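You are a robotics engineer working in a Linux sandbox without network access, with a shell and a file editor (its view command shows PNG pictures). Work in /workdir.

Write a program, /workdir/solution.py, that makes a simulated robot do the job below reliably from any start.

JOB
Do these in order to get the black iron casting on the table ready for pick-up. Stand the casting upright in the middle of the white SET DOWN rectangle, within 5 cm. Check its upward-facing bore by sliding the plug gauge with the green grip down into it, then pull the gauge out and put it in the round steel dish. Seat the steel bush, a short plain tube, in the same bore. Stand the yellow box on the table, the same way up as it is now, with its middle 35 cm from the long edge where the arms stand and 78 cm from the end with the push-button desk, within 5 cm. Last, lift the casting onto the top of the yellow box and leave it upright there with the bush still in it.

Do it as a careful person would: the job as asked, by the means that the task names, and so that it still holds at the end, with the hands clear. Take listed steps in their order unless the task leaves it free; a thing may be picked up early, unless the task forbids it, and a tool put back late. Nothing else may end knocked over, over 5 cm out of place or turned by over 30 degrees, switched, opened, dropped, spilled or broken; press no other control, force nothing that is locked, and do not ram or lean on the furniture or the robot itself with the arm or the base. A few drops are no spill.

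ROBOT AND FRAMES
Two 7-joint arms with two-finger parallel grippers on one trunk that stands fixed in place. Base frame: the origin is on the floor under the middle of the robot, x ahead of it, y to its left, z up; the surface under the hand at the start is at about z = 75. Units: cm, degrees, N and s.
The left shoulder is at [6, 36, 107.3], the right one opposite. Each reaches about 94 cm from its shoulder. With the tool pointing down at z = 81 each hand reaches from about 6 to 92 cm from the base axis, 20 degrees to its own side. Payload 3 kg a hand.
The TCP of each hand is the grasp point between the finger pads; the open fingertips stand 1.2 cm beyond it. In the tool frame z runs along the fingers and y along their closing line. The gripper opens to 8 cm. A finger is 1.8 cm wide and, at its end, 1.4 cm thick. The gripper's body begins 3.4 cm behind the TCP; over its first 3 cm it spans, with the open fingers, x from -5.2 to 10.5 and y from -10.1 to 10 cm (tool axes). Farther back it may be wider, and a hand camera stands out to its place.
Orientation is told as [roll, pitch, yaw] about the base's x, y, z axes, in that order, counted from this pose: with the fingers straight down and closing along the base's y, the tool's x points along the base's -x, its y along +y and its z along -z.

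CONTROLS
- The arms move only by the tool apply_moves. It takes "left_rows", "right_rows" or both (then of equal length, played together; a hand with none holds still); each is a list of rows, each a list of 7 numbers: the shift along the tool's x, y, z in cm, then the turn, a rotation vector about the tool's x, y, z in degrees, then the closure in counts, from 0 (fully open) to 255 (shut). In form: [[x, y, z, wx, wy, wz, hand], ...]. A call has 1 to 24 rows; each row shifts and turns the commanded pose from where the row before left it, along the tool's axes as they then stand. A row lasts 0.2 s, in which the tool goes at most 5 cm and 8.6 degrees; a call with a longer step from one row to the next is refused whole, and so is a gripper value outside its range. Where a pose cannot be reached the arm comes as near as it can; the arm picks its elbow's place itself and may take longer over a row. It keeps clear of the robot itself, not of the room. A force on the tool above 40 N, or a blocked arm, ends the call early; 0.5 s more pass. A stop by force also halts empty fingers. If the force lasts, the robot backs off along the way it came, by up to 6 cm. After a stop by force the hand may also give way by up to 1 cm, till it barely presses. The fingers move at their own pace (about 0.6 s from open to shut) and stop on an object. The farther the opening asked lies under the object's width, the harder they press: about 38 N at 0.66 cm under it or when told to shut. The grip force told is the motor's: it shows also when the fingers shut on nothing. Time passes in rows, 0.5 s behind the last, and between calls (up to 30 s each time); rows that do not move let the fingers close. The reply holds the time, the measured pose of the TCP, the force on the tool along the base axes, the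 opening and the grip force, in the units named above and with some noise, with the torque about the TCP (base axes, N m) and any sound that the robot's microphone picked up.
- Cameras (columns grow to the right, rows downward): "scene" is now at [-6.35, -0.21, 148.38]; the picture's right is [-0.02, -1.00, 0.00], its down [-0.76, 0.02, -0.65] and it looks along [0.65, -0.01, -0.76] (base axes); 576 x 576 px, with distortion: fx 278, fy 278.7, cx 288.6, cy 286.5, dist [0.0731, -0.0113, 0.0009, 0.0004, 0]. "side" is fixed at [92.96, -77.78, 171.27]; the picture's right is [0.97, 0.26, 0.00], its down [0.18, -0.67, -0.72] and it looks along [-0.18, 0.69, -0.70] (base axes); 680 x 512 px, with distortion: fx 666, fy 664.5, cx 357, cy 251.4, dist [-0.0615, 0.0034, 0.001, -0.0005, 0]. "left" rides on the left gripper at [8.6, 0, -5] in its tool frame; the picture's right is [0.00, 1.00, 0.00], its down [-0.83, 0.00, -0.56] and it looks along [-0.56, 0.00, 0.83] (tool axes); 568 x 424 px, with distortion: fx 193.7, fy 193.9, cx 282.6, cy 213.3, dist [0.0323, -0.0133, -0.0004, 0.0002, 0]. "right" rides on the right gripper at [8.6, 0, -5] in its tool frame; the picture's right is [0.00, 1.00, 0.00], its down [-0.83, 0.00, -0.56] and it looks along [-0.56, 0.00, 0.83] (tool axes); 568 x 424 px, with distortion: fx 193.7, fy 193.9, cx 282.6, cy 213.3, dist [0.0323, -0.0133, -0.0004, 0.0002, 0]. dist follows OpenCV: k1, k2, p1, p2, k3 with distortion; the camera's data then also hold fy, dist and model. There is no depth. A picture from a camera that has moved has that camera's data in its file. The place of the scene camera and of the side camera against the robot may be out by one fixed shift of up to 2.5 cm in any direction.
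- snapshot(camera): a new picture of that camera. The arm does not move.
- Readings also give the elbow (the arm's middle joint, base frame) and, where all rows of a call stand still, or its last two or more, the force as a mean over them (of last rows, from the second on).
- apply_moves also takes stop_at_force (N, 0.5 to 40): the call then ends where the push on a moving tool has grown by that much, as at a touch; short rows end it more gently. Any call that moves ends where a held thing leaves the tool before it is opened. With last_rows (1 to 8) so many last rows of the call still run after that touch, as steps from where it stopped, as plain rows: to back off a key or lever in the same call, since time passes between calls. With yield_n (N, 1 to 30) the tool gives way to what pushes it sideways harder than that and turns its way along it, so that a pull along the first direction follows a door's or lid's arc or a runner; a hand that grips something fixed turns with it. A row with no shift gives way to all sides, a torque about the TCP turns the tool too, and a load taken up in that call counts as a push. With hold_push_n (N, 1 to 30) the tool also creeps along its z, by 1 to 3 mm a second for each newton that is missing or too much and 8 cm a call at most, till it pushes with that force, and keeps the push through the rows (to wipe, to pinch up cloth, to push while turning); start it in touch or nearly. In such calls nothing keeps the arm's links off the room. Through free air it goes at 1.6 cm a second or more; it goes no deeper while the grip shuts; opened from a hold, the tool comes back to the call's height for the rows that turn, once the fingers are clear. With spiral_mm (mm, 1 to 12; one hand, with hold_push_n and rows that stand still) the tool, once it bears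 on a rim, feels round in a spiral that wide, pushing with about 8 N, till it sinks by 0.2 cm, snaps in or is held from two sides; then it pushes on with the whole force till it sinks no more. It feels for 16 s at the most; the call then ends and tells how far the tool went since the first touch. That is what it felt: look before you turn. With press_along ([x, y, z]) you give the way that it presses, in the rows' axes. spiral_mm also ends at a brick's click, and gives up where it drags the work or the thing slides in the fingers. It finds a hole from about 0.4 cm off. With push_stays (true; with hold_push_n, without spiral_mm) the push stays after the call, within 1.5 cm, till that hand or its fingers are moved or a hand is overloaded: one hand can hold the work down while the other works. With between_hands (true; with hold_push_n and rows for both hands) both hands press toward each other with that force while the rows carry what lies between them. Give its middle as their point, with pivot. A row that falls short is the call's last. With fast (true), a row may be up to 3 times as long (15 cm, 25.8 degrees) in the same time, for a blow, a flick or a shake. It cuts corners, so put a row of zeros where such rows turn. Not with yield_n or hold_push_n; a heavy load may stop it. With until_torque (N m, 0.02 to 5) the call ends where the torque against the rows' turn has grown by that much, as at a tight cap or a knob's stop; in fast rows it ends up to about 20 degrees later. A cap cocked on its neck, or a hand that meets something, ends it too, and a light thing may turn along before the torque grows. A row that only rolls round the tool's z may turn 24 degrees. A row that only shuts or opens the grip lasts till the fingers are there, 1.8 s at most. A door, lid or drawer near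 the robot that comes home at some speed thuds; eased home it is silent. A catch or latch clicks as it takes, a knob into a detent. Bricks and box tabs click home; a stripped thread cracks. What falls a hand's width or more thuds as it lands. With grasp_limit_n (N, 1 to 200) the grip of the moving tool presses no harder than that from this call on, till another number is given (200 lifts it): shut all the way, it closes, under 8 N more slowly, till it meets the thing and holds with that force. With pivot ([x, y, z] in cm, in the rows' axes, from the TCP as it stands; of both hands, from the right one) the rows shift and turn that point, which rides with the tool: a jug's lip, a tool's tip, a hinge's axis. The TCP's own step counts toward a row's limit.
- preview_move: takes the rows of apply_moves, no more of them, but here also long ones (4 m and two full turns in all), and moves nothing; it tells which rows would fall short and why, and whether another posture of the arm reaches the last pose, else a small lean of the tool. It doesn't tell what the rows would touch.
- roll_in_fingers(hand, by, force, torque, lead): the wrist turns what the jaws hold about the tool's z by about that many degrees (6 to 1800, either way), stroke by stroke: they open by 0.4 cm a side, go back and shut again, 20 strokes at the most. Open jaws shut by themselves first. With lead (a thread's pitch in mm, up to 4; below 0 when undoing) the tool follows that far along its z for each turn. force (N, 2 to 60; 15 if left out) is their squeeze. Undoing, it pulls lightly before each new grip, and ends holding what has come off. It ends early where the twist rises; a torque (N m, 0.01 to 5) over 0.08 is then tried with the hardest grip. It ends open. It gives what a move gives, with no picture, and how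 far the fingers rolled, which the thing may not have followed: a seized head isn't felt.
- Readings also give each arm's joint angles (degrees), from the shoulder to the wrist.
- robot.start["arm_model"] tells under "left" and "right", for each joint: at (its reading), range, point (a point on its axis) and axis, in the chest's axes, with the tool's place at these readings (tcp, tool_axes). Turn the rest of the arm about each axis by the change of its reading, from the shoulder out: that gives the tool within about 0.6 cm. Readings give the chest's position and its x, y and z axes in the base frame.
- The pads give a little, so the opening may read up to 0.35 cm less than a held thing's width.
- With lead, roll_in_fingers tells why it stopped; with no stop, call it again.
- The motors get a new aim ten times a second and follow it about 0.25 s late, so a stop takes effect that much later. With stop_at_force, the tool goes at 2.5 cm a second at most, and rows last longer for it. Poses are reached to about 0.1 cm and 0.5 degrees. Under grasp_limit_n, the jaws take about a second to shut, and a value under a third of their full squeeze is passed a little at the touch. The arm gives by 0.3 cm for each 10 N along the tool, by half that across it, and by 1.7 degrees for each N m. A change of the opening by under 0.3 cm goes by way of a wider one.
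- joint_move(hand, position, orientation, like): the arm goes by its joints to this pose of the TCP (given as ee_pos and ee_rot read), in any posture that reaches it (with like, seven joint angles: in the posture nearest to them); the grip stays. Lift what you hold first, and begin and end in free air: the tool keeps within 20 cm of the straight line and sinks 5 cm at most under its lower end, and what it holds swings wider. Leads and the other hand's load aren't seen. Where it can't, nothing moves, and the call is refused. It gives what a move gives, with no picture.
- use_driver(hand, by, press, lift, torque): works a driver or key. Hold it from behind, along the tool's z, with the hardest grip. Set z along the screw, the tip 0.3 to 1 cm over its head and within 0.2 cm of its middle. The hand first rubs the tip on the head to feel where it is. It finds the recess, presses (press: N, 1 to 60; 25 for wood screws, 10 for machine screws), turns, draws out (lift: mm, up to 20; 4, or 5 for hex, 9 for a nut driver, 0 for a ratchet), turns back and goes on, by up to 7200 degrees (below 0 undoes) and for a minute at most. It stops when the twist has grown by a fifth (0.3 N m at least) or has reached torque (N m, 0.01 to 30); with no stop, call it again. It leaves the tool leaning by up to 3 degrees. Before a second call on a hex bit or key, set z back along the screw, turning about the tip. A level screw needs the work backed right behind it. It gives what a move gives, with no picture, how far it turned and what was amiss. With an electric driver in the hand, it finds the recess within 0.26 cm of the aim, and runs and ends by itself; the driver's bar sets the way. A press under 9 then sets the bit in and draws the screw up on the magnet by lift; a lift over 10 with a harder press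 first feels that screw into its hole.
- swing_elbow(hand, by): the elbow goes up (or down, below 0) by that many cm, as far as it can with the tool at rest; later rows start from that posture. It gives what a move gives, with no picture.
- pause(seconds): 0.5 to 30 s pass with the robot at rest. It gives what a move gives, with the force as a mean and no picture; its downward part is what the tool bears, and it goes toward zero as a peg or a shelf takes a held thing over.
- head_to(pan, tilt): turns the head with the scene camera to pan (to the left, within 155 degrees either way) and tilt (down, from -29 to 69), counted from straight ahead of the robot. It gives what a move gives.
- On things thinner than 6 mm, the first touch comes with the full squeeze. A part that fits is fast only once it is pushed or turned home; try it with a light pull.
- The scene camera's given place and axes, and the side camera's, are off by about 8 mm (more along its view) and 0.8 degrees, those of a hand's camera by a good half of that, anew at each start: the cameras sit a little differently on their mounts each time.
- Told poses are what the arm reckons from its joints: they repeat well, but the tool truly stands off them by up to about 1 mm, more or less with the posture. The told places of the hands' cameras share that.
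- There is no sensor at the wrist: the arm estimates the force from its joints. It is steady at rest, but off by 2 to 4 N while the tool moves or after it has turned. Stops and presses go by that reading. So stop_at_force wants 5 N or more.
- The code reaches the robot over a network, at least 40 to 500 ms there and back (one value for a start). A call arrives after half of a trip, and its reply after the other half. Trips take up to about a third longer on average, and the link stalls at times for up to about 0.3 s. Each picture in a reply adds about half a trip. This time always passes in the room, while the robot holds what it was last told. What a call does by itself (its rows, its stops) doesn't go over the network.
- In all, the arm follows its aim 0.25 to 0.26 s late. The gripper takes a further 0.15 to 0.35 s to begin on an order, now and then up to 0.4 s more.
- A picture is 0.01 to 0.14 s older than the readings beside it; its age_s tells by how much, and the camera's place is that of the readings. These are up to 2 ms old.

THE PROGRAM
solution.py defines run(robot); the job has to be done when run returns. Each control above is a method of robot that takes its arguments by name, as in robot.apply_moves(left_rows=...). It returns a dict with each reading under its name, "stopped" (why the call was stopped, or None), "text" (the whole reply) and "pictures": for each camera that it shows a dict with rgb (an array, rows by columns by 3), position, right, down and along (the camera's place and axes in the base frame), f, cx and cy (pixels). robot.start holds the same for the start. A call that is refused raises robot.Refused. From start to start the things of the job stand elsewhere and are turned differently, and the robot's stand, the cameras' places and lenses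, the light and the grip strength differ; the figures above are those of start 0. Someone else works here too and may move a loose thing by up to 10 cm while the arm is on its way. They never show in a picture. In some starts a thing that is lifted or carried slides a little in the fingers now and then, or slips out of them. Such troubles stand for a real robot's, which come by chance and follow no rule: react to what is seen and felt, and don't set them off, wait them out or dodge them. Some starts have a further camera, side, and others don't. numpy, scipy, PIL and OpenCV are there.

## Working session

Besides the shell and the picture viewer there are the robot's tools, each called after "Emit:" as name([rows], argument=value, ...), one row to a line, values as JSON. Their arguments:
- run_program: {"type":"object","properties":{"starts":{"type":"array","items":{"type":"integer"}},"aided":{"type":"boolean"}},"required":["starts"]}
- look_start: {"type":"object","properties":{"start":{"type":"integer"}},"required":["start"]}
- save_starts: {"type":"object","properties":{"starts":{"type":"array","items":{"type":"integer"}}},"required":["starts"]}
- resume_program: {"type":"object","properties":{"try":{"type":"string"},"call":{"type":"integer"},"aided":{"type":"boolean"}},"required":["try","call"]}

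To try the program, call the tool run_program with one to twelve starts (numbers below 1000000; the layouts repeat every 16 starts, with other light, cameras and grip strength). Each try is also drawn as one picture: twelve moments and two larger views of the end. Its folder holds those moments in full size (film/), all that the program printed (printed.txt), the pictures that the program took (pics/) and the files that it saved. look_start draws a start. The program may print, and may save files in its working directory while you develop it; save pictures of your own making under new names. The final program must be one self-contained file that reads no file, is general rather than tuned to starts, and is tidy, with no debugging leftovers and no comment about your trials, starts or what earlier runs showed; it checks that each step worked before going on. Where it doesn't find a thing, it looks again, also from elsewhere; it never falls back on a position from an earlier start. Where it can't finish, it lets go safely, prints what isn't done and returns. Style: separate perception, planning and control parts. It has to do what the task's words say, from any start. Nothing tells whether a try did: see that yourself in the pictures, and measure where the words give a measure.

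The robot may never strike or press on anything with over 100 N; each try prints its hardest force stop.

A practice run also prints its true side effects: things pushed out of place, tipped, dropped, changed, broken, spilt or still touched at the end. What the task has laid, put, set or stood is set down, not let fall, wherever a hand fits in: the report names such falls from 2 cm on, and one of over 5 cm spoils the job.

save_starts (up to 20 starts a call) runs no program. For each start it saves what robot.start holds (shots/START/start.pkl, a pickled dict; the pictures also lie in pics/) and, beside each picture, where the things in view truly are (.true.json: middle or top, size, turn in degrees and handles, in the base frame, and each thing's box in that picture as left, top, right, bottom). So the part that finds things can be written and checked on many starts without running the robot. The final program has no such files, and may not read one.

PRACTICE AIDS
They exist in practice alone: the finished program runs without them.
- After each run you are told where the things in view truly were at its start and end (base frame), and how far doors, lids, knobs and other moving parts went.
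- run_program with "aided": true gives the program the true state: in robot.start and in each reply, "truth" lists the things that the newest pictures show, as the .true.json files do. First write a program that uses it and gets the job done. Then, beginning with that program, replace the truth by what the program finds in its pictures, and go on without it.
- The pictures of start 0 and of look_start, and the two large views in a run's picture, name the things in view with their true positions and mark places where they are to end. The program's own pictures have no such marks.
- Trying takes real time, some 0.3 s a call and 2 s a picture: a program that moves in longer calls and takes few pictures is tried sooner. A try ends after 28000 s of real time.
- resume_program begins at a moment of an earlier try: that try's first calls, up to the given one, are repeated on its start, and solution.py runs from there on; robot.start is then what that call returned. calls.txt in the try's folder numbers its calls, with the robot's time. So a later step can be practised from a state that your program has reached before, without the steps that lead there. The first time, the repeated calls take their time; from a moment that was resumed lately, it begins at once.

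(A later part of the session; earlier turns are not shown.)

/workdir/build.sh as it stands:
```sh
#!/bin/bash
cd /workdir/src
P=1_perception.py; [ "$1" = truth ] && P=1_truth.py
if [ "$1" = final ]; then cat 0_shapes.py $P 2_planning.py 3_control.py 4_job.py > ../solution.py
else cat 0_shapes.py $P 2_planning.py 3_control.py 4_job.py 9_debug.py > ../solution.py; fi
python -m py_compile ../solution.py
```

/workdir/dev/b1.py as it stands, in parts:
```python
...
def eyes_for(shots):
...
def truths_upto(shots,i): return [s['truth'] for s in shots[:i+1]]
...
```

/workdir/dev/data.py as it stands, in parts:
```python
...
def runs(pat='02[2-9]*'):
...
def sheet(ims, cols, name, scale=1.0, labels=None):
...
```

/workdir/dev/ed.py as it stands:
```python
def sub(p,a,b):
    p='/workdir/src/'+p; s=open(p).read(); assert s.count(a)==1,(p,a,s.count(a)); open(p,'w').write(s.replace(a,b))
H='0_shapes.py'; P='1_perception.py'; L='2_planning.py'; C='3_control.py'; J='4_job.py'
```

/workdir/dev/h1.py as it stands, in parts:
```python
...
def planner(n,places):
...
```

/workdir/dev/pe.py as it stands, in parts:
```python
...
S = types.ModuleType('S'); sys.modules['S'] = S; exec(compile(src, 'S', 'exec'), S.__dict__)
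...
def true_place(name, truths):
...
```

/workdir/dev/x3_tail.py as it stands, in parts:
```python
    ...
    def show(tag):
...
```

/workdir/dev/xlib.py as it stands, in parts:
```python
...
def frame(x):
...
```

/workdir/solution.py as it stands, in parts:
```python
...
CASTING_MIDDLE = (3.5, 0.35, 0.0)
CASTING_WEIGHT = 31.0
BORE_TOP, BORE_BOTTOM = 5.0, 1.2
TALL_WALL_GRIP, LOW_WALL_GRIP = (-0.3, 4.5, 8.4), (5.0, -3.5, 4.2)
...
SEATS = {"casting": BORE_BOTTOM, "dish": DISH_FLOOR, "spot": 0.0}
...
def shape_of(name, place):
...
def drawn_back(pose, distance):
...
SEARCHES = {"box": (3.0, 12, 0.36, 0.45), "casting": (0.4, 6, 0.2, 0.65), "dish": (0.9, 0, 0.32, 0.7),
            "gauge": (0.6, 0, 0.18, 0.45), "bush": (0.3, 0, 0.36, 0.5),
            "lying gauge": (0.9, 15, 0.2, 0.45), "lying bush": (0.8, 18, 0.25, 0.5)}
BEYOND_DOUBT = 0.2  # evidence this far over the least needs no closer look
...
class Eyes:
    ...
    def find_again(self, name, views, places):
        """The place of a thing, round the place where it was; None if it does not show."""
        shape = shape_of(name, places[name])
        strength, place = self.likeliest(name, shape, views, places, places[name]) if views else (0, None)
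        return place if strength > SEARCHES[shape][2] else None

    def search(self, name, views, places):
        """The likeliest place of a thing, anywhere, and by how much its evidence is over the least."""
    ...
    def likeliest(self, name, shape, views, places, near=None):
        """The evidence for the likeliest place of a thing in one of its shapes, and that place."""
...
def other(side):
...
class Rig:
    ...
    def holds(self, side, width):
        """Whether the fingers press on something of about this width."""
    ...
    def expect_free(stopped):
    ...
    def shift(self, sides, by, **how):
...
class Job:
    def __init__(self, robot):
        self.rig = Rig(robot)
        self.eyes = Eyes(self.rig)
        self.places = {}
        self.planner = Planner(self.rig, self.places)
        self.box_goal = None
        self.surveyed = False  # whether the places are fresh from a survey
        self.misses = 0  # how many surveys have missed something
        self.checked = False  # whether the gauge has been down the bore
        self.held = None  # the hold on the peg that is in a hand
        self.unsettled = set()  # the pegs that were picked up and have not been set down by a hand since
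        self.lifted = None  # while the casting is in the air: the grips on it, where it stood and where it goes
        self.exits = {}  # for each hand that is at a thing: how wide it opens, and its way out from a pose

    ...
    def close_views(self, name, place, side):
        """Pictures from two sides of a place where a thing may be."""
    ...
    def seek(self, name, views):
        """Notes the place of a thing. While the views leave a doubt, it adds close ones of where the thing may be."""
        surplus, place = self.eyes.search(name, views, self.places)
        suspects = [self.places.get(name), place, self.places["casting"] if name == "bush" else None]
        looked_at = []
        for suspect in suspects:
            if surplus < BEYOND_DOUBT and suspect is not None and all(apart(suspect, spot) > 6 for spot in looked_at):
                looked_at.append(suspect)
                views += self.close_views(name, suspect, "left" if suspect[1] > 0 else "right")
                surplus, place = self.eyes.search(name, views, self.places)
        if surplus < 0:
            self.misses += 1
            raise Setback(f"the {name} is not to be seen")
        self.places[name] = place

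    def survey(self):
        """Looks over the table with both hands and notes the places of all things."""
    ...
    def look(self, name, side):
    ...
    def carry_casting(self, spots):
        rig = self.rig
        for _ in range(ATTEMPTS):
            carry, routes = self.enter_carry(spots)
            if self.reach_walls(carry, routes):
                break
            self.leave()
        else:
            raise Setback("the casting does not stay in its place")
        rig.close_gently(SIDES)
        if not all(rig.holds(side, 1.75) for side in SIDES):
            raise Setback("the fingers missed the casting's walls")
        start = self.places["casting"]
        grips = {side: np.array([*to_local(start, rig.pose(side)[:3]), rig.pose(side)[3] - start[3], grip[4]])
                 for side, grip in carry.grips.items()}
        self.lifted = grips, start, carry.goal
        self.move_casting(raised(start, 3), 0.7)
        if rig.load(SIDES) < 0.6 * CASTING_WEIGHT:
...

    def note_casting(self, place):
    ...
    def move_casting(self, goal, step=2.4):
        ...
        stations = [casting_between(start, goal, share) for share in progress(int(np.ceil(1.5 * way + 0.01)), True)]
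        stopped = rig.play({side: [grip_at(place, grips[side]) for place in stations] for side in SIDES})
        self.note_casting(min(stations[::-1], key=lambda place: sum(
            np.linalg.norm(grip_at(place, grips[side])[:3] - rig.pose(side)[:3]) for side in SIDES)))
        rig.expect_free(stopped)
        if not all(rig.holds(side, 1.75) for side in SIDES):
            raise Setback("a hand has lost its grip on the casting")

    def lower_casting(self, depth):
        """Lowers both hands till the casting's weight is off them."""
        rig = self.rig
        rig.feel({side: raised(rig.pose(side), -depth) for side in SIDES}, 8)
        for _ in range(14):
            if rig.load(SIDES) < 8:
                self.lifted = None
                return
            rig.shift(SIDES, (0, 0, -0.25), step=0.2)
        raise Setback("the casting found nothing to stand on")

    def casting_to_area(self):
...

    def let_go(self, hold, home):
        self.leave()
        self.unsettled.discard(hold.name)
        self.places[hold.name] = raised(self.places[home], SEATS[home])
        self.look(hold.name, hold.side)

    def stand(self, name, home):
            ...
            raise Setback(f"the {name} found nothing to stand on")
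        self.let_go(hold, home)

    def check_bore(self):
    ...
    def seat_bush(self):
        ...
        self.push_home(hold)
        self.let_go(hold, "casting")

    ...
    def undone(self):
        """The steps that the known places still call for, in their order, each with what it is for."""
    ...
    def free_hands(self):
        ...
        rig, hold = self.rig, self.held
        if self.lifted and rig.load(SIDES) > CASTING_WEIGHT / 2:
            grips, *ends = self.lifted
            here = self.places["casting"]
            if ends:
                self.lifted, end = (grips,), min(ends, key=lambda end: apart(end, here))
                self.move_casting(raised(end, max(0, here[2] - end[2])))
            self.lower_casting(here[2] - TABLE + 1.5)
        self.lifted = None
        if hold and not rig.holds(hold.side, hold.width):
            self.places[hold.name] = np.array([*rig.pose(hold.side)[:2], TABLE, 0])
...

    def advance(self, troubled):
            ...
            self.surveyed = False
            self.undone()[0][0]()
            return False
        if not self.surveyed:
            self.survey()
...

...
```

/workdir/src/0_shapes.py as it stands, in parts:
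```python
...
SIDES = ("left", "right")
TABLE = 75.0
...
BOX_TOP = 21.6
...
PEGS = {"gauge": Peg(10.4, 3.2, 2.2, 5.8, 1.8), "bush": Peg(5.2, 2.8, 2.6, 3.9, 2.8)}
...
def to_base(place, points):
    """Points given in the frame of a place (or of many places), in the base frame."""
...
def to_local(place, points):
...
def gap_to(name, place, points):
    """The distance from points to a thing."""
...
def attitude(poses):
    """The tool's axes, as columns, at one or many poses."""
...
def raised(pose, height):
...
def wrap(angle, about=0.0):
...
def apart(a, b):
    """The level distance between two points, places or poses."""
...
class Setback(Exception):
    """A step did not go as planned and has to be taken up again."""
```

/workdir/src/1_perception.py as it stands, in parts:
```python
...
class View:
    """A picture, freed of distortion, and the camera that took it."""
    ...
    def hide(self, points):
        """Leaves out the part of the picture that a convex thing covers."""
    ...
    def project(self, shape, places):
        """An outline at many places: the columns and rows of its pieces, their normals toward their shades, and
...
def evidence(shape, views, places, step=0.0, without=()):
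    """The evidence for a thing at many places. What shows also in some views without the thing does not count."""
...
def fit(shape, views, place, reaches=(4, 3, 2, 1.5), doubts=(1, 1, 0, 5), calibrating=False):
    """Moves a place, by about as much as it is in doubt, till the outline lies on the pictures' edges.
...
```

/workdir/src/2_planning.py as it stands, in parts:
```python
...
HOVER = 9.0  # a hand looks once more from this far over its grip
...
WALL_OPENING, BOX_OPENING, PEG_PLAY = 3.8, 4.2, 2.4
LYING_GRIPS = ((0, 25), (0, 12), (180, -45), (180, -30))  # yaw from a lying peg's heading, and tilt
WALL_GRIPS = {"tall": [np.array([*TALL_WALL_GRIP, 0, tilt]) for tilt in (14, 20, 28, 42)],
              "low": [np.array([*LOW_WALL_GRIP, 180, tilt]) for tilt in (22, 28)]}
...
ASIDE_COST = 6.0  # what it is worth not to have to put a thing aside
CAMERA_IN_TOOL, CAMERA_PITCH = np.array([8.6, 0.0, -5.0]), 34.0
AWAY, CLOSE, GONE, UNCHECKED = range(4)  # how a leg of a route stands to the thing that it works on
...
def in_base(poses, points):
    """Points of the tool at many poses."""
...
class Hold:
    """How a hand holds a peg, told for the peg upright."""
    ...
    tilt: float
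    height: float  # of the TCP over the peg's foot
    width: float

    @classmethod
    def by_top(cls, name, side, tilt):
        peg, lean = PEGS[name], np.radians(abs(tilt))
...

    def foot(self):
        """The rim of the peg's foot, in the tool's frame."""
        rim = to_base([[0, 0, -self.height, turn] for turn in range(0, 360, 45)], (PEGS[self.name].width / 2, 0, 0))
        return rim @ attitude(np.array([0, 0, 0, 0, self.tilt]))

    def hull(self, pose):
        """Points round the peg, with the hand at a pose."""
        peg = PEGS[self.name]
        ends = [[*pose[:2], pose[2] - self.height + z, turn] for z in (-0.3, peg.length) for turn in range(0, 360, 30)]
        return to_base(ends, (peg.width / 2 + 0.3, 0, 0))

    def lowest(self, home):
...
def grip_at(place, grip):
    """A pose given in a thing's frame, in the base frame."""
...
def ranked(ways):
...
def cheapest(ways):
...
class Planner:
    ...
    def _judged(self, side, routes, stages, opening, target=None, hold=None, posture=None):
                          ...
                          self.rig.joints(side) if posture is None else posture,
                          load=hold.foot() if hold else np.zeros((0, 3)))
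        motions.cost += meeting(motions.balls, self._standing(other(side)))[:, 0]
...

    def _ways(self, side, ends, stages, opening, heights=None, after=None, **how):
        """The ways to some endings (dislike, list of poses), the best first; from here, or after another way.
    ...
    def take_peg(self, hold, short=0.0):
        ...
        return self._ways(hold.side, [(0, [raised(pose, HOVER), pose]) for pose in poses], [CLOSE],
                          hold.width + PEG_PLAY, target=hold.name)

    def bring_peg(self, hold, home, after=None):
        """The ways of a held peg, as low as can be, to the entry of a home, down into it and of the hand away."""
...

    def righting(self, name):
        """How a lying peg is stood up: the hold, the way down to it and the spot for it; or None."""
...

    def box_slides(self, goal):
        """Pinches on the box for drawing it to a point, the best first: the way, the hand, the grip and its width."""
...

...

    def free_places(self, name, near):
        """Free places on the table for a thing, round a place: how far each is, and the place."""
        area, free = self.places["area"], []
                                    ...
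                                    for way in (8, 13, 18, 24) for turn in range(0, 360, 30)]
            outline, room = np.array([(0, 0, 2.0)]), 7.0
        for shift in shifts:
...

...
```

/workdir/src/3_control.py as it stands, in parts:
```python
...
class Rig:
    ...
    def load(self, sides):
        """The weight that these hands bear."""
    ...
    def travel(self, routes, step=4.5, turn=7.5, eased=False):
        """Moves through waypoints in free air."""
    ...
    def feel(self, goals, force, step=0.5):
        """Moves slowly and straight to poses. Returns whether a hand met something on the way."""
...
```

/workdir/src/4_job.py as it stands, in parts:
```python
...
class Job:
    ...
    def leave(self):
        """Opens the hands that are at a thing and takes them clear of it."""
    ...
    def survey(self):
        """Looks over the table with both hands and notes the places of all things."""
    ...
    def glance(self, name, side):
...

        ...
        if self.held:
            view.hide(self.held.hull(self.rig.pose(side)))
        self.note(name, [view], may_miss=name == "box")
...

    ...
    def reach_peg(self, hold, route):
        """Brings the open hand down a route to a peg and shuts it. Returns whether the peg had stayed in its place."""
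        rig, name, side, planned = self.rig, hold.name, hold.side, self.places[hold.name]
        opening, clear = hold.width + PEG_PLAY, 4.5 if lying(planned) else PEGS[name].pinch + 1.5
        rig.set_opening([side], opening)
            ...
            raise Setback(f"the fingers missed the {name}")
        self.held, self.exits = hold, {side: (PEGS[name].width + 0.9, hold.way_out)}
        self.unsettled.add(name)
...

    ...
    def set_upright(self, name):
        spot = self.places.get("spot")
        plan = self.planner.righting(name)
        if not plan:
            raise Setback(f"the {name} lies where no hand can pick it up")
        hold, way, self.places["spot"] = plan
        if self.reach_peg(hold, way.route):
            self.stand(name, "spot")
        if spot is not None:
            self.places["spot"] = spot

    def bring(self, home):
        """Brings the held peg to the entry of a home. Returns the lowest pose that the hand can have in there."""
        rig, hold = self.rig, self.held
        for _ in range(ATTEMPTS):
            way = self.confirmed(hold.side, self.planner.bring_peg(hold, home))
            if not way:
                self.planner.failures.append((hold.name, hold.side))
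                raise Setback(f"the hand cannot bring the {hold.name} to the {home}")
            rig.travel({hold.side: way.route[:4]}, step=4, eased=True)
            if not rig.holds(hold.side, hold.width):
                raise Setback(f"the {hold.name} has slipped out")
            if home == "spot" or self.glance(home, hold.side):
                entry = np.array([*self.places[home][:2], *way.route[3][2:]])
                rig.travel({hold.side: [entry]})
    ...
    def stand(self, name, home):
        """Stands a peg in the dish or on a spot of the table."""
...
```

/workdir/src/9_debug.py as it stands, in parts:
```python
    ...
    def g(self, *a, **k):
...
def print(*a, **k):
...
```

```bash
cd /workdir/dev && cat > c6.py <<'E'
from pe import *
from b1 import eyes_for, truths_upto
import sys
def crop(v,s,shape,p,half=5,size=300,marks=True):
    c=(S.raised(p,4)[:3]-v.point)@v.axes@v.lens.T; u,w=c[:2]/c[2]; r=half*v.lens[0,0]/c[2]; z=size/(2*r)
    rgb=cv2.undistort(s['pic']['rgb'],v.lens,np.array(s['pic']['dist'],float))
    M=np.array([[z,0,size/2-z*u],[0,z,size/2-z*w]]); im=cv2.warpAffine(rgb,M,(size,size),flags=cv2.INTER_CUBIC)
    if marks:
        for a,b,_,_,wt in zip(*(e[0] for e in v.project(shape,p[None]))):
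            if wt>0: cv2.circle(im,(int(z*a+M[0,2]),int(z*b+M[1,2])),1,(255,0,255),-1)
    return im
if __name__=='__main__':
  ims=[];L=[]
  for run in ('032_start17','032_start14','032_start26'):
    shots=load(run); E,a,area=eyes_for(shots)
    for i,s in enumerate(shots):
        if s['step']=='seat_bush' and 'close_views' in s['caller']:
            v=S.View(s['cam'],s['pic'],E.mounts[s['cam']]); t=true_place('bush',truths_upto(shots,i)); p=S.fit('bush',[v],t)
            for m in (0,1): ims.append(crop(v,s,'bush',p,marks=m)); L.append('%s %d e%.2f'%(run[-7:],i,S.evidence('bush',[v],p[None])[0]))
  sheet(ims,4,'a',labels=L)
E
python c6.py
```

```text
(no output)
```

View /workdir/v/a.png

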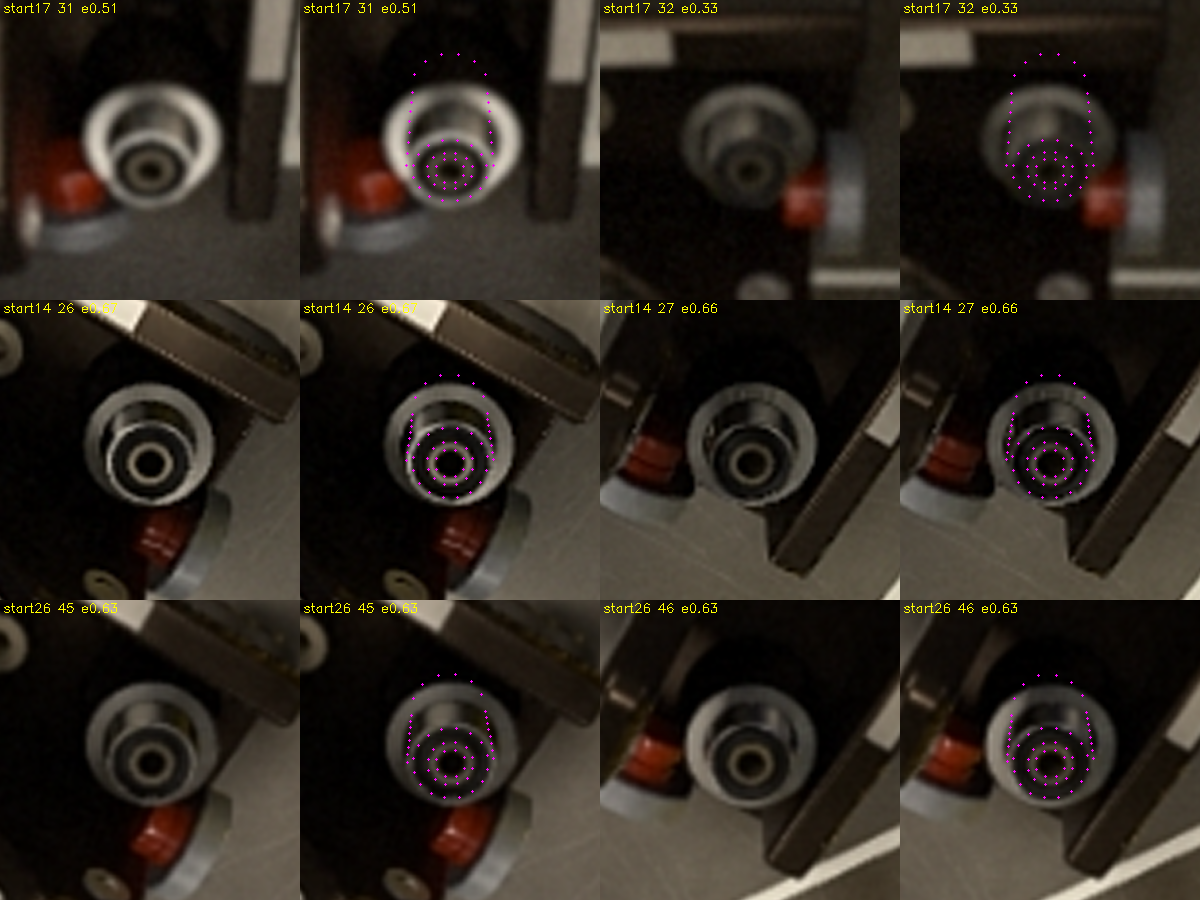

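```bash
cd /workdir/dev && cat > c7.py <<'E'
from pe import *
from b1 import eyes_for, truths_upto
import sys
for run in runs(sys.argv[1]):
    shots=load(run); E,a,area=eyes_for(shots); out=[]; vs=[]
    for i,s in enumerate(shots):
        if s['step']=='seat_bush' and 'close_views' in s['caller'] and 'let_go' in s['caller']:
            v=S.View(s['cam'],s['pic'],E.mounts[s['cam']]); t=true_place('bush',truths_upto(shots,i)); p=S.fit('bush',[v],t)
            if len(t)==4: out.append((s['cam'][0],S.to_local([0,0,0,s['pose'][3]],p[:3]-t[:3])[:2],round(float(S.evidence('bush',[v],p[None])[0]),2))); vs.append(v); tt=t
    if vs: print(run[-11:],out[-2:],S.evidence('bush',vs[-2:],S.fit('bush',vs[-2:],tt)[None]))
E
python c7.py '03[12]*' | sed 's/array//g'
```

```text
031_start10 [('l', ([-0.04,  0.01]), 0.66), ('l', ([0.01, 0.08]), 0.68)] [1.02]
031_start11 [('l', ([-0.04,  0.19]), 0.68), ('l', ([-0.2 ,  0.03]), 0.6)] [0.97]
031_start13 [('l', ([ 0.18, -0.03]), 0.68), ('l', ([0.09, 0.08]), 0.67)] [1.02]
031_start15 [('l', ([0.03, 0.06]), 0.68), ('l', ([-0.04, -0.04]), 0.69)] [1.04]
/031_start5 [('l', ([0.08, 0.07]), 0.66), ('l', ([-0.03,  0.04]), 0.64)] [0.96]
/031_start6 [('l', ([-0.24,  0.14]), 0.64), ('l', ([-0.21,  0.02]), 0.59)] [0.78]
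/031_start7 [('l', ([0.08, 0.11]), 0.66), ('l', ([ 0.06, -0.06]), 0.65)] [1.]
/031_start9 [('l', ([-0.04, -0.03]), 0.69), ('l', ([0.06, 0.02]), 0.65)] [1.01]
032_start12 [('l', ([0.13, 0.08]), 0.67), ('l', ([ 0.02, -0.12]), 0.67)] [1.02]
032_start13 [('l', ([ 0.2, -0.1]), 0.68), ('l', ([0.11, 0.04]), 0.66)] [0.99]
032_start14 [('l', ([-0.  ,  0.05]), 0.67), ('l', ([-0.02,  0.04]), 0.66)] [1.]
032_start17 [('r', ([ 0.15, -0.15]), 0.51), ('r', ([ 0.2 , -0.27]), 0.33)] [0.22]
032_start26 [('l', ([-0.08, -0.04]), 0.63), ('l', ([-0.14,  0.14]), 0.63)] [0.96]
032_start28 [('l', ([-0.02,  0.03]), 0.66), ('l', ([0.01, 0.06]), 0.65)] [0.99]
```

```bash
cd /workdir/dev && cat > c8.py <<'E'
from h1 import *
import sys
rng=np.random.default_rng(int(sys.argv[1])); res=[]
LAY=[(6,dict(area=[61,12,75,0],box=[73,-27.2,75,0],casting=[60.6,15.8,75,-90],dish=[34.1,26.5,75,0],gauge=[34.1,26.5,76.4,0],bush=[68.5,-4.2,75,0])),
     (12,dict(area=[71,27,75,0],box=[78,-22,75,90],casting=[70.6,23.5,75,90],dish=[44.8,28.2,75,0],gauge=[44.8,28.2,76.4,0],bush=[70.8,8.6,75,0])),
     (14,dict(area=[61,17,75,0],box=[81.6,-30,75,270],casting=[61.3,13.6,75,90],dish=[35.2,41.1,75,0],gauge=[35.2,41.1,76.4,0],bush=[68.7,-2.2,75,0]))]
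def sample(k):
  while True:
    n,pl=LAY[k%3]; P=planner(n,pl); name=['bush','gauge'][rng.integers(2)]
    if name=='gauge': P.places['gauge']=np.array([pl['casting'][0]-15,pl['casting'][1]-8,75,0.])
    a,b=P.places[name][:2],P.places['casting'][:2]
    xy=a+(b-a)*rng.uniform(0,1)**2+rng.normal(0,5,2); p=np.array([*xy,75,rng.uniform(0,360),90])
    pts=S.to_base(p,[(x,0,1.4) for x in np.linspace(-1,1,5)*S.PEGS[name].length/2])
    gaps={k:S.gap_to(k,v,pts).min()-1.4 for k,v in P.places.items() if k!=name}
    gaps['area']+=10 if gaps['area']>-0.01 else 0
    if min(gaps.values())<0: continue
    P.places[name]=p; k=min(gaps,key=gaps.get); return P,name,k,float(gaps[k]),n
def feasible(P,name,grips,waist):
    peg=S.PEGS[name]; out=np.zeros(len(grips),bool)
    for side in S.SIDES:
        ends=[]
        for yaw,tilt,end in grips:
            place=P.places[name][:4]+(0,0,0,end); dip=1.2*np.cos(np.radians(tilt))+0.9*abs(np.sin(np.radians(tilt)))
            pose=S.grip_at(place,np.array([peg.length/2-waist,0,dip+0.35,yaw,tilt])); pose=P.arms[side].pose(pose,pose[3],tilt)
            ends.append((0,[S.raised(pose,9),pose]))
        for w in P._ways(side,ends,[S.CLOSE],peg.waist_width+3.2,heights=[(S.CRUISE,0)],target=name): out[w.index]=True
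    return out
if __name__=='__main__':
  t0=time.time()
  while time.time()-t0<200:
    P,name,k,gap,n=sample(len(res)); ends=(0,180) if name=='bush' else (0,)
    A=[(f+o,t,e) for e in ends for f,t in S.LYING_GRIPS for o in (0,-20,20,-40,40)]
    a=feasible(P,name,A,S.PEGS[name].waist); o=np.array([abs(S.wrap(g[0]*2))/2 for g in A])
    B=[(y,t,0) for y in range(0,360,20) for t in (-40,-20,0,20) if name=='bush' or abs(S.wrap(2*y))<=80]
    b=feasible(P,name,B,S.PEGS[name].length/2 if name=='bush' else 5.6); ob=np.array([abs(S.wrap(g[0]*2))/2 for g in B])
    res.append((name=='bush',gap,a[o==0].any(),a[o<=20].any(),a.any(),b[ob==0].any(),b[ob<=40].any(),b.any()))
  R=np.array(res,float); print(len(R),'direct0 d20 d40 relay0 relay40 relayall')
  for nm in (0,1):
    for lo,hi in((0,2),(2,4),(4,7),(7,30),(0,30)):
        s=R[(R[:,0]==nm)&(R[:,1]>=lo)&(R[:,1]<hi)]; print(['gauge','bush'][nm],lo,hi,len(s),s[:,2:].mean(0))
E
python c8.py 0
```

```text
546 direct0 d20 d40 relay0 relay40 relayall
gauge 0 2 68 [0.32 0.43 0.54 0.57 0.85 0.85]
gauge 2 4 68 [0.59 0.75 0.85 0.71 0.93 0.93]
gauge 4 7 64 [0.66 0.77 0.91 0.7  1.   1.  ]
gauge 7 30 74 [0.95 0.99 1.   0.96 1.   1.  ]
gauge 0 30 274 [0.64 0.74 0.83 0.74 0.95 0.95]
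bush 0 2 55 [0.4  0.62 0.78 0.42 0.75 0.96]
bush 2 4 48 [0.58 0.88 0.92 0.69 1.   1.  ]
bush 4 7 81 [0.77 0.94 0.98 0.84 0.98 1.  ]
bush 7 30 88 [0.97 1.   1.   0.98 1.   1.  ]
bush 0 30 272 [0.72 0.88 0.93 0.77 0.94 0.99]
```

```bash
cd /workdir/dev && python - <<'E'
from ed import *
import re
sub(L,'''LYING_GRIPS = ((0, 25), (0, 12), (180, -45), (180, -30))  # yaw from a lying peg's heading, and tilt
''','''RIGHTING_GRIPS = ((0, 25), (0, 12), (180, -45), (180, -30))  # yaw from a lying peg's heading, and tilt
''')
sub(L,'''    height: float  # of the TCP over the peg's foot
    width: float

''','''    height: float  # of the TCP over the peg's foot
    width: float
    play: float = PEG_PLAY  # how much wider the fingers come down on it

''')
sub(L,'''    def foot(self):
        """The rim of the peg's foot, in the tool's frame."""
        rim = to_base([[0, 0, -self.height, turn] for turn in range(0, 360, 45)], (PEGS[self.name].width / 2, 0, 0))
        return rim @ attitude(np.array([0, 0, 0, 0, self.tilt]))

    def hull(self, pose):
        """Points round the peg, with the hand at a pose."""
        peg = PEGS[self.name]
        ends = [[*pose[:2], pose[2] - self.height + z, turn] for z in (-0.3, peg.length) for turn in range(0, 360, 30)]
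        return to_base(ends, (peg.width / 2 + 0.3, 0, 0))
''','''    def rims(self, margin=0.0):
        """Points round the two ends of the peg, in the tool's frame."""
        peg = PEGS[self.name]
        ends = [[0, 0, z - self.height, turn] for z in (-margin, peg.length) for turn in range(0, 360, 45)]
        return to_base(ends, (peg.width / 2 + margin, 0, 0)) @ attitude(np.array([0, 0, 0, 0, self.tilt]))
''')
sub(L,"load=hold.foot() if","load=hold.rims() if")
sub(J,"view.hide(self.held.hull(self.rig.pose(side)))","view.hide(in_base(self.rig.pose(side), self.held.rims(0.4)))")
sub(L,'''                          hold.width + PEG_PLAY, target=hold.name)

    def bring_peg''','''                          hold.width + hold.play, target=hold.name)

    def bring_peg''')
s=open('/workdir/src/'+L).read()
a=s.index('    def righting(self, name):'); b=s.index('    def box_slides(self, goal):')
s=s[:a]+'''    def take_lying(self, hold, turn, grips):
        """The best way down to a lying peg, taken as turned so far, for each grip (yaw from its heading, tilt)."""
        place, ends = self.places[hold.name][:4] + (0, 0, 0, turn), []
        for yaw, tilt in grips:
            dip = 1.2 * np.cos(np.radians(tilt)) + 0.9 * abs(np.sin(np.radians(tilt)))
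            pose = grip_at(place, np.array([PEGS[hold.name].length / 2 - hold.height, 0, dip + 0.35, yaw, tilt]))
            pose = self.arms[hold.side].pose(pose, pose[3], tilt)
            ends.append((0, [raised(pose, HOVER), pose]))
        ways = self._ways(hold.side, ends, [CLOSE], hold.width + hold.play, target=hold.name)
        return ranked({way.index: way for way in ways[::-1]}.values())

    def righting(self, name):
        """How a lying peg is stood up: the hold, the way down to it and the spot for it; or None."""
        peg, options = PEGS[name], []
        for side, turn, (flip, tilt) in itertools.product(SIDES, (0, 180) if name == "bush" else (0,), RIGHTING_GRIPS):
            hold = Hold(name, side, tilt + (90 if flip else -90), peg.waist, peg.waist_width)
            options += [(way, hold) for way in self.take_lying(hold, turn, [(flip, tilt)])]
        least, best = np.inf, None
        for (distance, spot), (way, hold) in itertools.product(self.free_places(name, self.places[name])[:12], options):
            self.places["spot"], cost = spot, way.cost + distance / 6
            if cost + 2 < least:
                cost += cheapest(self.bring_peg(hold, "spot", way))
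                if cost < least:
                    least, best = cost, (hold, way, spot)
        return best

    def clearing(self, name):
        """How a lying peg is laid down where there is more room: the hold and the ways there and on; or None.

        Fingers that come down askew turn the peg square as they shut. The bush also fits between them lengthwise.
        """
        peg, options = PEGS[name], []
        kinds = [(peg.waist_width, 2.4, (0,), 0), (peg.waist_width, 2.8, (-20, 20), 1), (peg.waist_width, 3.8, (-40, 40), 3)]
        kinds += [(peg.length, 2.2, (75, 90, 105), 2)] * (name == "bush")
        for side, (width, play, yaws, dislike), flip, tilt in itertools.product(SIDES, kinds, (0, 180), (-40, -20, 0, 20)):
            hold = Hold(name, side, tilt + (90 if flip else -90), peg.length / 2, width, play)
            options += [(way.cost + dislike + abs(tilt) / 20, hold, way)
                        for way in self.take_lying(hold, 0, [(flip + yaw, tilt) for yaw in yaws])[:1]]
        spots = sorted((spot for way, spot in self.free_places(name, self.places[name], 11) if way),
                       key=lambda spot: apart(spot, self.places[name]) + apart(spot, OPEN_GROUND))
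        for (_, hold, way), spot in itertools.product(sorted(options, key=lambda option: option[0])[:6], spots[:6]):
            *_, height, _, tilt = raised(way.route[-1], 1 + TABLE - self.places[name][2])
            poses = [self.arms[hold.side].pose([*spot[:2], height], yaw, tilt) for yaw in range(0, 360, 30)]
            onward = self._ways(hold.side, [(0, [raised(pose, 4), pose]) for pose in poses], [CLOSE], hold.width,
                                [(height + over, over / 6) for over in (6, 12, BOX_TOP + 2)], way, hold=hold)
            if onward:
                return hold, way, onward[0]
        return None

'''+s[b:]
open('/workdir/src/'+L,'w').write(s)
sub(L,'''CAMERA_IN_TOOL, CAMERA''','''OPEN_GROUND = (52.0, 0.0)  # where the hands can come at a thing from most sides
CAMERA_IN_TOOL, CAMERA''')
sub(L,'''    def free_places(self, name, near):
        """Free places on the table for a thing, round a place: how far each is, and the place."""''','''    def free_places(self, name, near, room=7.0):
        """Places on the table, round a place, where a thing has some room: how far each is, and the place."""''')
sub(L,'''            outline, room = np.array([(0, 0, 2.0)]), 7.0''','''            outline = np.array([(0, 0, 2.0)])''')
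sub(J,"opening, clear = hold.width + PEG_PLAY,","opening, clear = hold.width + hold.play,")
sub(J,"{side: (PEGS[name].width + 0.9, hold.way_out)}","{side: (max(hold.width, PEGS[name].width) + 0.9, hold.way_out)}")
sub(J,'''        spot = self.places.get("spot")
        plan = self.planner.righting(name)
        if not plan:
            raise Setback(f"the {name} lies where no hand can pick it up")
        hold, way, self.places["spot"] = plan
        if self.reach_peg(hold, way.route):
            self.stand(name, "spot")
        if spot is not None:
            self.places["spot"] = spot
''','''        spot = self.places.get("spot")
        plan = self.planner.righting(name)
        if plan:
            hold, way, self.places["spot"] = plan
            if self.reach_peg(hold, way.route):
                self.stand(name, "spot")
        else:
            self.lay_in_the_open(name)
        if spot is not None:
            self.places["spot"] = spot

    def lay_in_the_open(self, name):
        rig, plan = self.rig, self.planner.clearing(name)
        if not plan:
            raise Setback(f"the {name} lies where no hand can pick it up")
        hold, way, onward = plan
        if self.reach_peg(hold, way.route):
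            rig.travel({hold.side: onward.route[1:]}, step=3, eased=True)
            rig.feel({hold.side: raised(onward.route[-1], -1.2)}, 5, step=0.2)
            self.leave()
            self.places[name][:3] = *onward.route[-1][:2], TABLE
            self.survey()
''')
E
cat > c9.py <<'E'
from c8 import *
t0=time.time(); res=[]
while time.time()-t0<400:
    P,name,k,gap,n=sample(len(res)); p0=P.places[name].copy(); t1=time.time()
    for tries in range(4):
        if P.righting(name): break
        c=P.clearing(name)
        if not c: tries=-1-tries; break
        hold,way,on=c; e=on.route[-1]
        P.places[name]=np.array([*e[:2],75,e[3]+(180 if hold.tilt>0 else 0)+(90 if hold.width>5 else 0),90])
    else: tries=9
    res.append((tries,name,k,round(gap,1),n,p0,P.places[name],round(time.time()-t1)))
import collections
print(len(res),collections.Counter(r[0] for r in res),max(r[-1] for r in res))
for r in [r for r in res if r[0] not in (0,1)][:16]: print(r)
E
python c9.py 1 | sed 's/array//g'
```

```text
154 Counter({0: 87, 1: 55, -1: 10, 2: 2}) 14
(-1, 'gauge', 'casting', 0.8, 14, ([ 57.16,   7.24,  75.  , 182.18,  90.  ]), ([ 57.16,   7.24,  75.  , 182.18,  90.  ]), 2)
(-1, 'gauge', 'dish', 2.7, 12, ([56.38, 23.88, 75.  , 90.01, 90.  ]), ([56.38, 23.88, 75.  , 90.01, 90.  ]), 2)
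(2, 'bush', 'casting', 3.5, 6, ([71.2 ,  1.45, 75.  , 98.36, 90.  ]), ([48.68, -3.55, 75.  , 90.  , 90.  ]), 14)
(-1, 'gauge', 'casting', 2.5, 12, ([ 60.58,  23.62,  75.  , 100.36,  90.  ]), ([ 60.58,  23.62,  75.  , 100.36,  90.  ]), 2)
(-1, 'gauge', 'casting', 2.6, 6, ([51.8 , 13.46, 75.  , 91.88, 90.  ]), ([51.8 , 13.46, 75.  , 91.88, 90.  ]), 2)
(-1, 'bush', 'box', 0.3, 6, ([ 70.32, -11.97,  75.  , 202.49,  90.  ]), ([ 70.32, -11.97,  75.  , 202.49,  90.  ]), 2)
(2, 'gauge', 'dish', 2.6, 6, ([ 45.93,  15.46,  75.  , 295.67,  90.  ]), ([ 41.93,   0.53,  75.  , 300.  ,  90.  ]), 5)
(-1, 'gauge', 'casting', 0.2, 12, ([ 63.57,  23.62,  75.  , 271.46,  90.  ]), ([ 63.57,  23.62,  75.  , 271.46,  90.  ]), 1)
(-1, 'gauge', 'casting', 0.9, 12, ([ 62.74,  20.1 ,  75.  , 113.82,  90.  ]), ([ 62.74,  20.1 ,  75.  , 113.82,  90.  ]), 1)
(-1, 'gauge', 'dish', 0.9, 6, ([ 41.38,  19.22,  75.  , 242.88,  90.  ]), ([ 41.38,  19.22,  75.  , 242.88,  90.  ]), 2)
(-1, 'gauge', 'casting', 1.3, 14, ([ 52.87,   9.95,  75.  , 296.84,  90.  ]), ([ 52.87,   9.95,  75.  , 296.84,  90.  ]), 2)
(-1, 'bush', 'box', 2.5, 6, ([ 75.1 ,  -9.88,  75.  , 201.72,  90.  ]), ([ 75.1 ,  -9.88,  75.  , 201.72,  90.  ]), 2)
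```

```bash
cd /workdir/dev && python - <<'E'
from ed import *
sub(J,'''    def lower_casting(self, depth):
        """Lowers both hands till the casting's weight is off them."""
        rig = self.rig
        rig.feel({side: raised(rig.pose(side), -depth) for side in SIDES}, 8)
        for _ in range(14):
            if rig.load(SIDES) < 8:
                self.lifted = None
                return
            rig.shift(SIDES, (0, 0, -0.25), step=0.2)
        raise Setback("the casting found nothing to stand on")
''','''    def lower_casting(self, depth, sides=SIDES):
        """Lowers the hands that hold the casting till its weight is off them."""
        rig = self.rig
        rig.feel({side: raised(rig.pose(side), -depth) for side in sides}, 8)
        for _ in range(28):
            if rig.load(sides) < 4 * len(sides):
                self.lifted = None
                return
            rig.shift(sides, (0, 0, -0.25), step=0.2)
        raise Setback("the casting found nothing to stand on")

    def rescue_casting(self):
        """Sets the casting down after trouble in the air, at the nearer end of its way, with the hands that have it."""
        rig, (grips, *ends), here = self.rig, self.lifted, self.places["casting"]
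        holding = [side for side in SIDES if rig.holds(side, WALL)]
        if ends:
            self.lifted = ({side: grips[side] for side in holding},)
            if len(holding) == 1:
                rig.play({other(*holding): [drawn_back(rig.pose(other(*holding)), way) for way in (1, 3, 5, 6)]})
            if rig.load(holding) > 0.75 * CASTING_WEIGHT:
                end = min(ends, key=lambda end: apart(end, here) + 20 * (end[2] > TABLE and len(holding) == 1))
                if apart(end, here) > 1:
                    self.move_casting(raised(end, max(0, here[2] - end[2])))
        if rig.load(holding) > 6:
            self.lower_casting(here[2] - TABLE + 1.5, holding)
        self.lifted = None
''')
sub(J,'''        stopped = rig.play({side: [grip_at(place, grips[side]) for place in stations] for side in SIDES})
        self.note_casting(min(stations[::-1], key=lambda place: sum(
            np.linalg.norm(grip_at(place, grips[side])[:3] - rig.pose(side)[:3]) for side in SIDES)))
        rig.expect_free(stopped)
        if not all(rig.holds(side, 1.75) for side in SIDES):''','''        stopped = rig.play({side: [grip_at(place, grip) for place in stations] for side, grip in grips.items()})
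        self.note_casting(min(stations[::-1], key=lambda place: sum(
            np.linalg.norm(grip_at(place, grip)[:3] - rig.pose(side)[:3]) for side, grip in grips.items())))
        rig.expect_free(stopped)
        if not all(rig.holds(side, WALL) for side in grips):''')
sub(J,"if not all(rig.holds(side, 1.75) for side in SIDES):","if not all(rig.holds(side, WALL) for side in SIDES):")
sub(H,"CASTING_WEIGHT = 31.0\n","CASTING_WEIGHT, WALL = 31.0, 1.75\n")
sub(J,'''        if self.lifted and rig.load(SIDES) > CASTING_WEIGHT / 2:
            grips, *ends = self.lifted
            here = self.places["casting"]
            if ends:
                self.lifted, end = (grips,), min(ends, key=lambda end: apart(end, here))
                self.move_casting(raised(end, max(0, here[2] - end[2])))
            self.lower_casting(here[2] - TABLE + 1.5)
        self.lifted = None
''','''        if self.lifted:
            self.rescue_casting()
''')
sub(J,'''            self.surveyed = False
            self.undone()[0][0]()
            return False''','''            self.undone()[0][0]()
            self.surveyed = False
            return False''')
sub(J,'''    def let_go(self, hold, home):
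        self.leave()
        self.unsettled.discard(hold.name)
        self.places[hold.name] = raised(self.places[home], SEATS[home])
        self.look(hold.name, hold.side)
''','''    def let_go(self, name, home):
        self.leave()
        self.unsettled.discard(name)
        self.places[name] = raised(self.places[home], SEATS[home])
''')
sub(J,"        self.let_go(hold, home)\n","        self.let_go(name, home)\n        self.look(name, hold.side)\n")
sub(J,'''        self.let_go(hold, "casting")''','''        self.let_go("bush", "casting")''')
sub(J,'''        surplus, place = self.eyes.search(name, views, self.places)
        suspects = [self.places.get(name), place, self.places["casting"] if name == "bush" else None]
        looked_at = []
        for suspect in suspects:
            if surplus < BEYOND_DOUBT and suspect is not None and all(apart(suspect, spot) > 6 for spot in looked_at):
                looked_at.append(suspect)
                views += self.close_views(name, suspect, "left" if suspect[1] > 0 else "right")
                surplus, place = self.eyes.search(name, views, self.places)
        if surplus < 0:
            self.misses += 1
            raise Setback(f"the {name} is not to be seen")
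        self.places[name] = place
''','''        surplus, place = self.eyes.search(name, views, self.places)
        known, looks = self.places.get(name), []
        for suspect in (known, place, self.places["casting"] if name == "bush" else None):
            if surplus < BEYOND_DOUBT and suspect is not None and all(apart(suspect, spot) > 6 for spot, _ in looks):
                looks.append((suspect, self.close_views(name, suspect, "left" if suspect[1] > 0 else "right")))
                views += looks[-1][1]
                surplus, place = self.eyes.search(name, views, self.places)
        if surplus < 0:
            place = None if known is None else self.eyes.find_again(name, looks[0][1], self.places)
            if place is None or apart(place, known) > 1:
                self.misses += 1
                raise Setback(f"the {name} is not to be seen")
        self.places[name] = place
''')
sub(P,'''        """The place of a thing, round the place where it was; None if it does not show."""
        shape = shape_of(name, places[name])
        strength, place = self.likeliest(name, shape, views, places, places[name]) if views else (0, None)
        return place if strength > SEARCHES[shape][2] else None
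''','''        """The place of a thing, round the place where it was, by all the views or else by one; or None."""
        shape = shape_of(name, places[name])
        for some in [views] * (len(views) > 1) + [[view] for view in views]:
            strength, place = self.likeliest(name, shape, some, places, places[name])
            if strength > SEARCHES[shape][2]:
                return place
        return None
''')
E
cd .. && ./build.sh && sed -n '/def rescue_casting/,/def casting_to_area/p' solution.py | head -5
```

```text
    def rescue_casting(self):
        """Sets the casting down after trouble in the air, at the nearer end of its way, with the hands that have it."""
        rig, (grips, *ends), here = self.rig, self.lifted, self.places["casting"]
        holding = [side for side in SIDES if rig.holds(side, WALL)]
        if ends:
```

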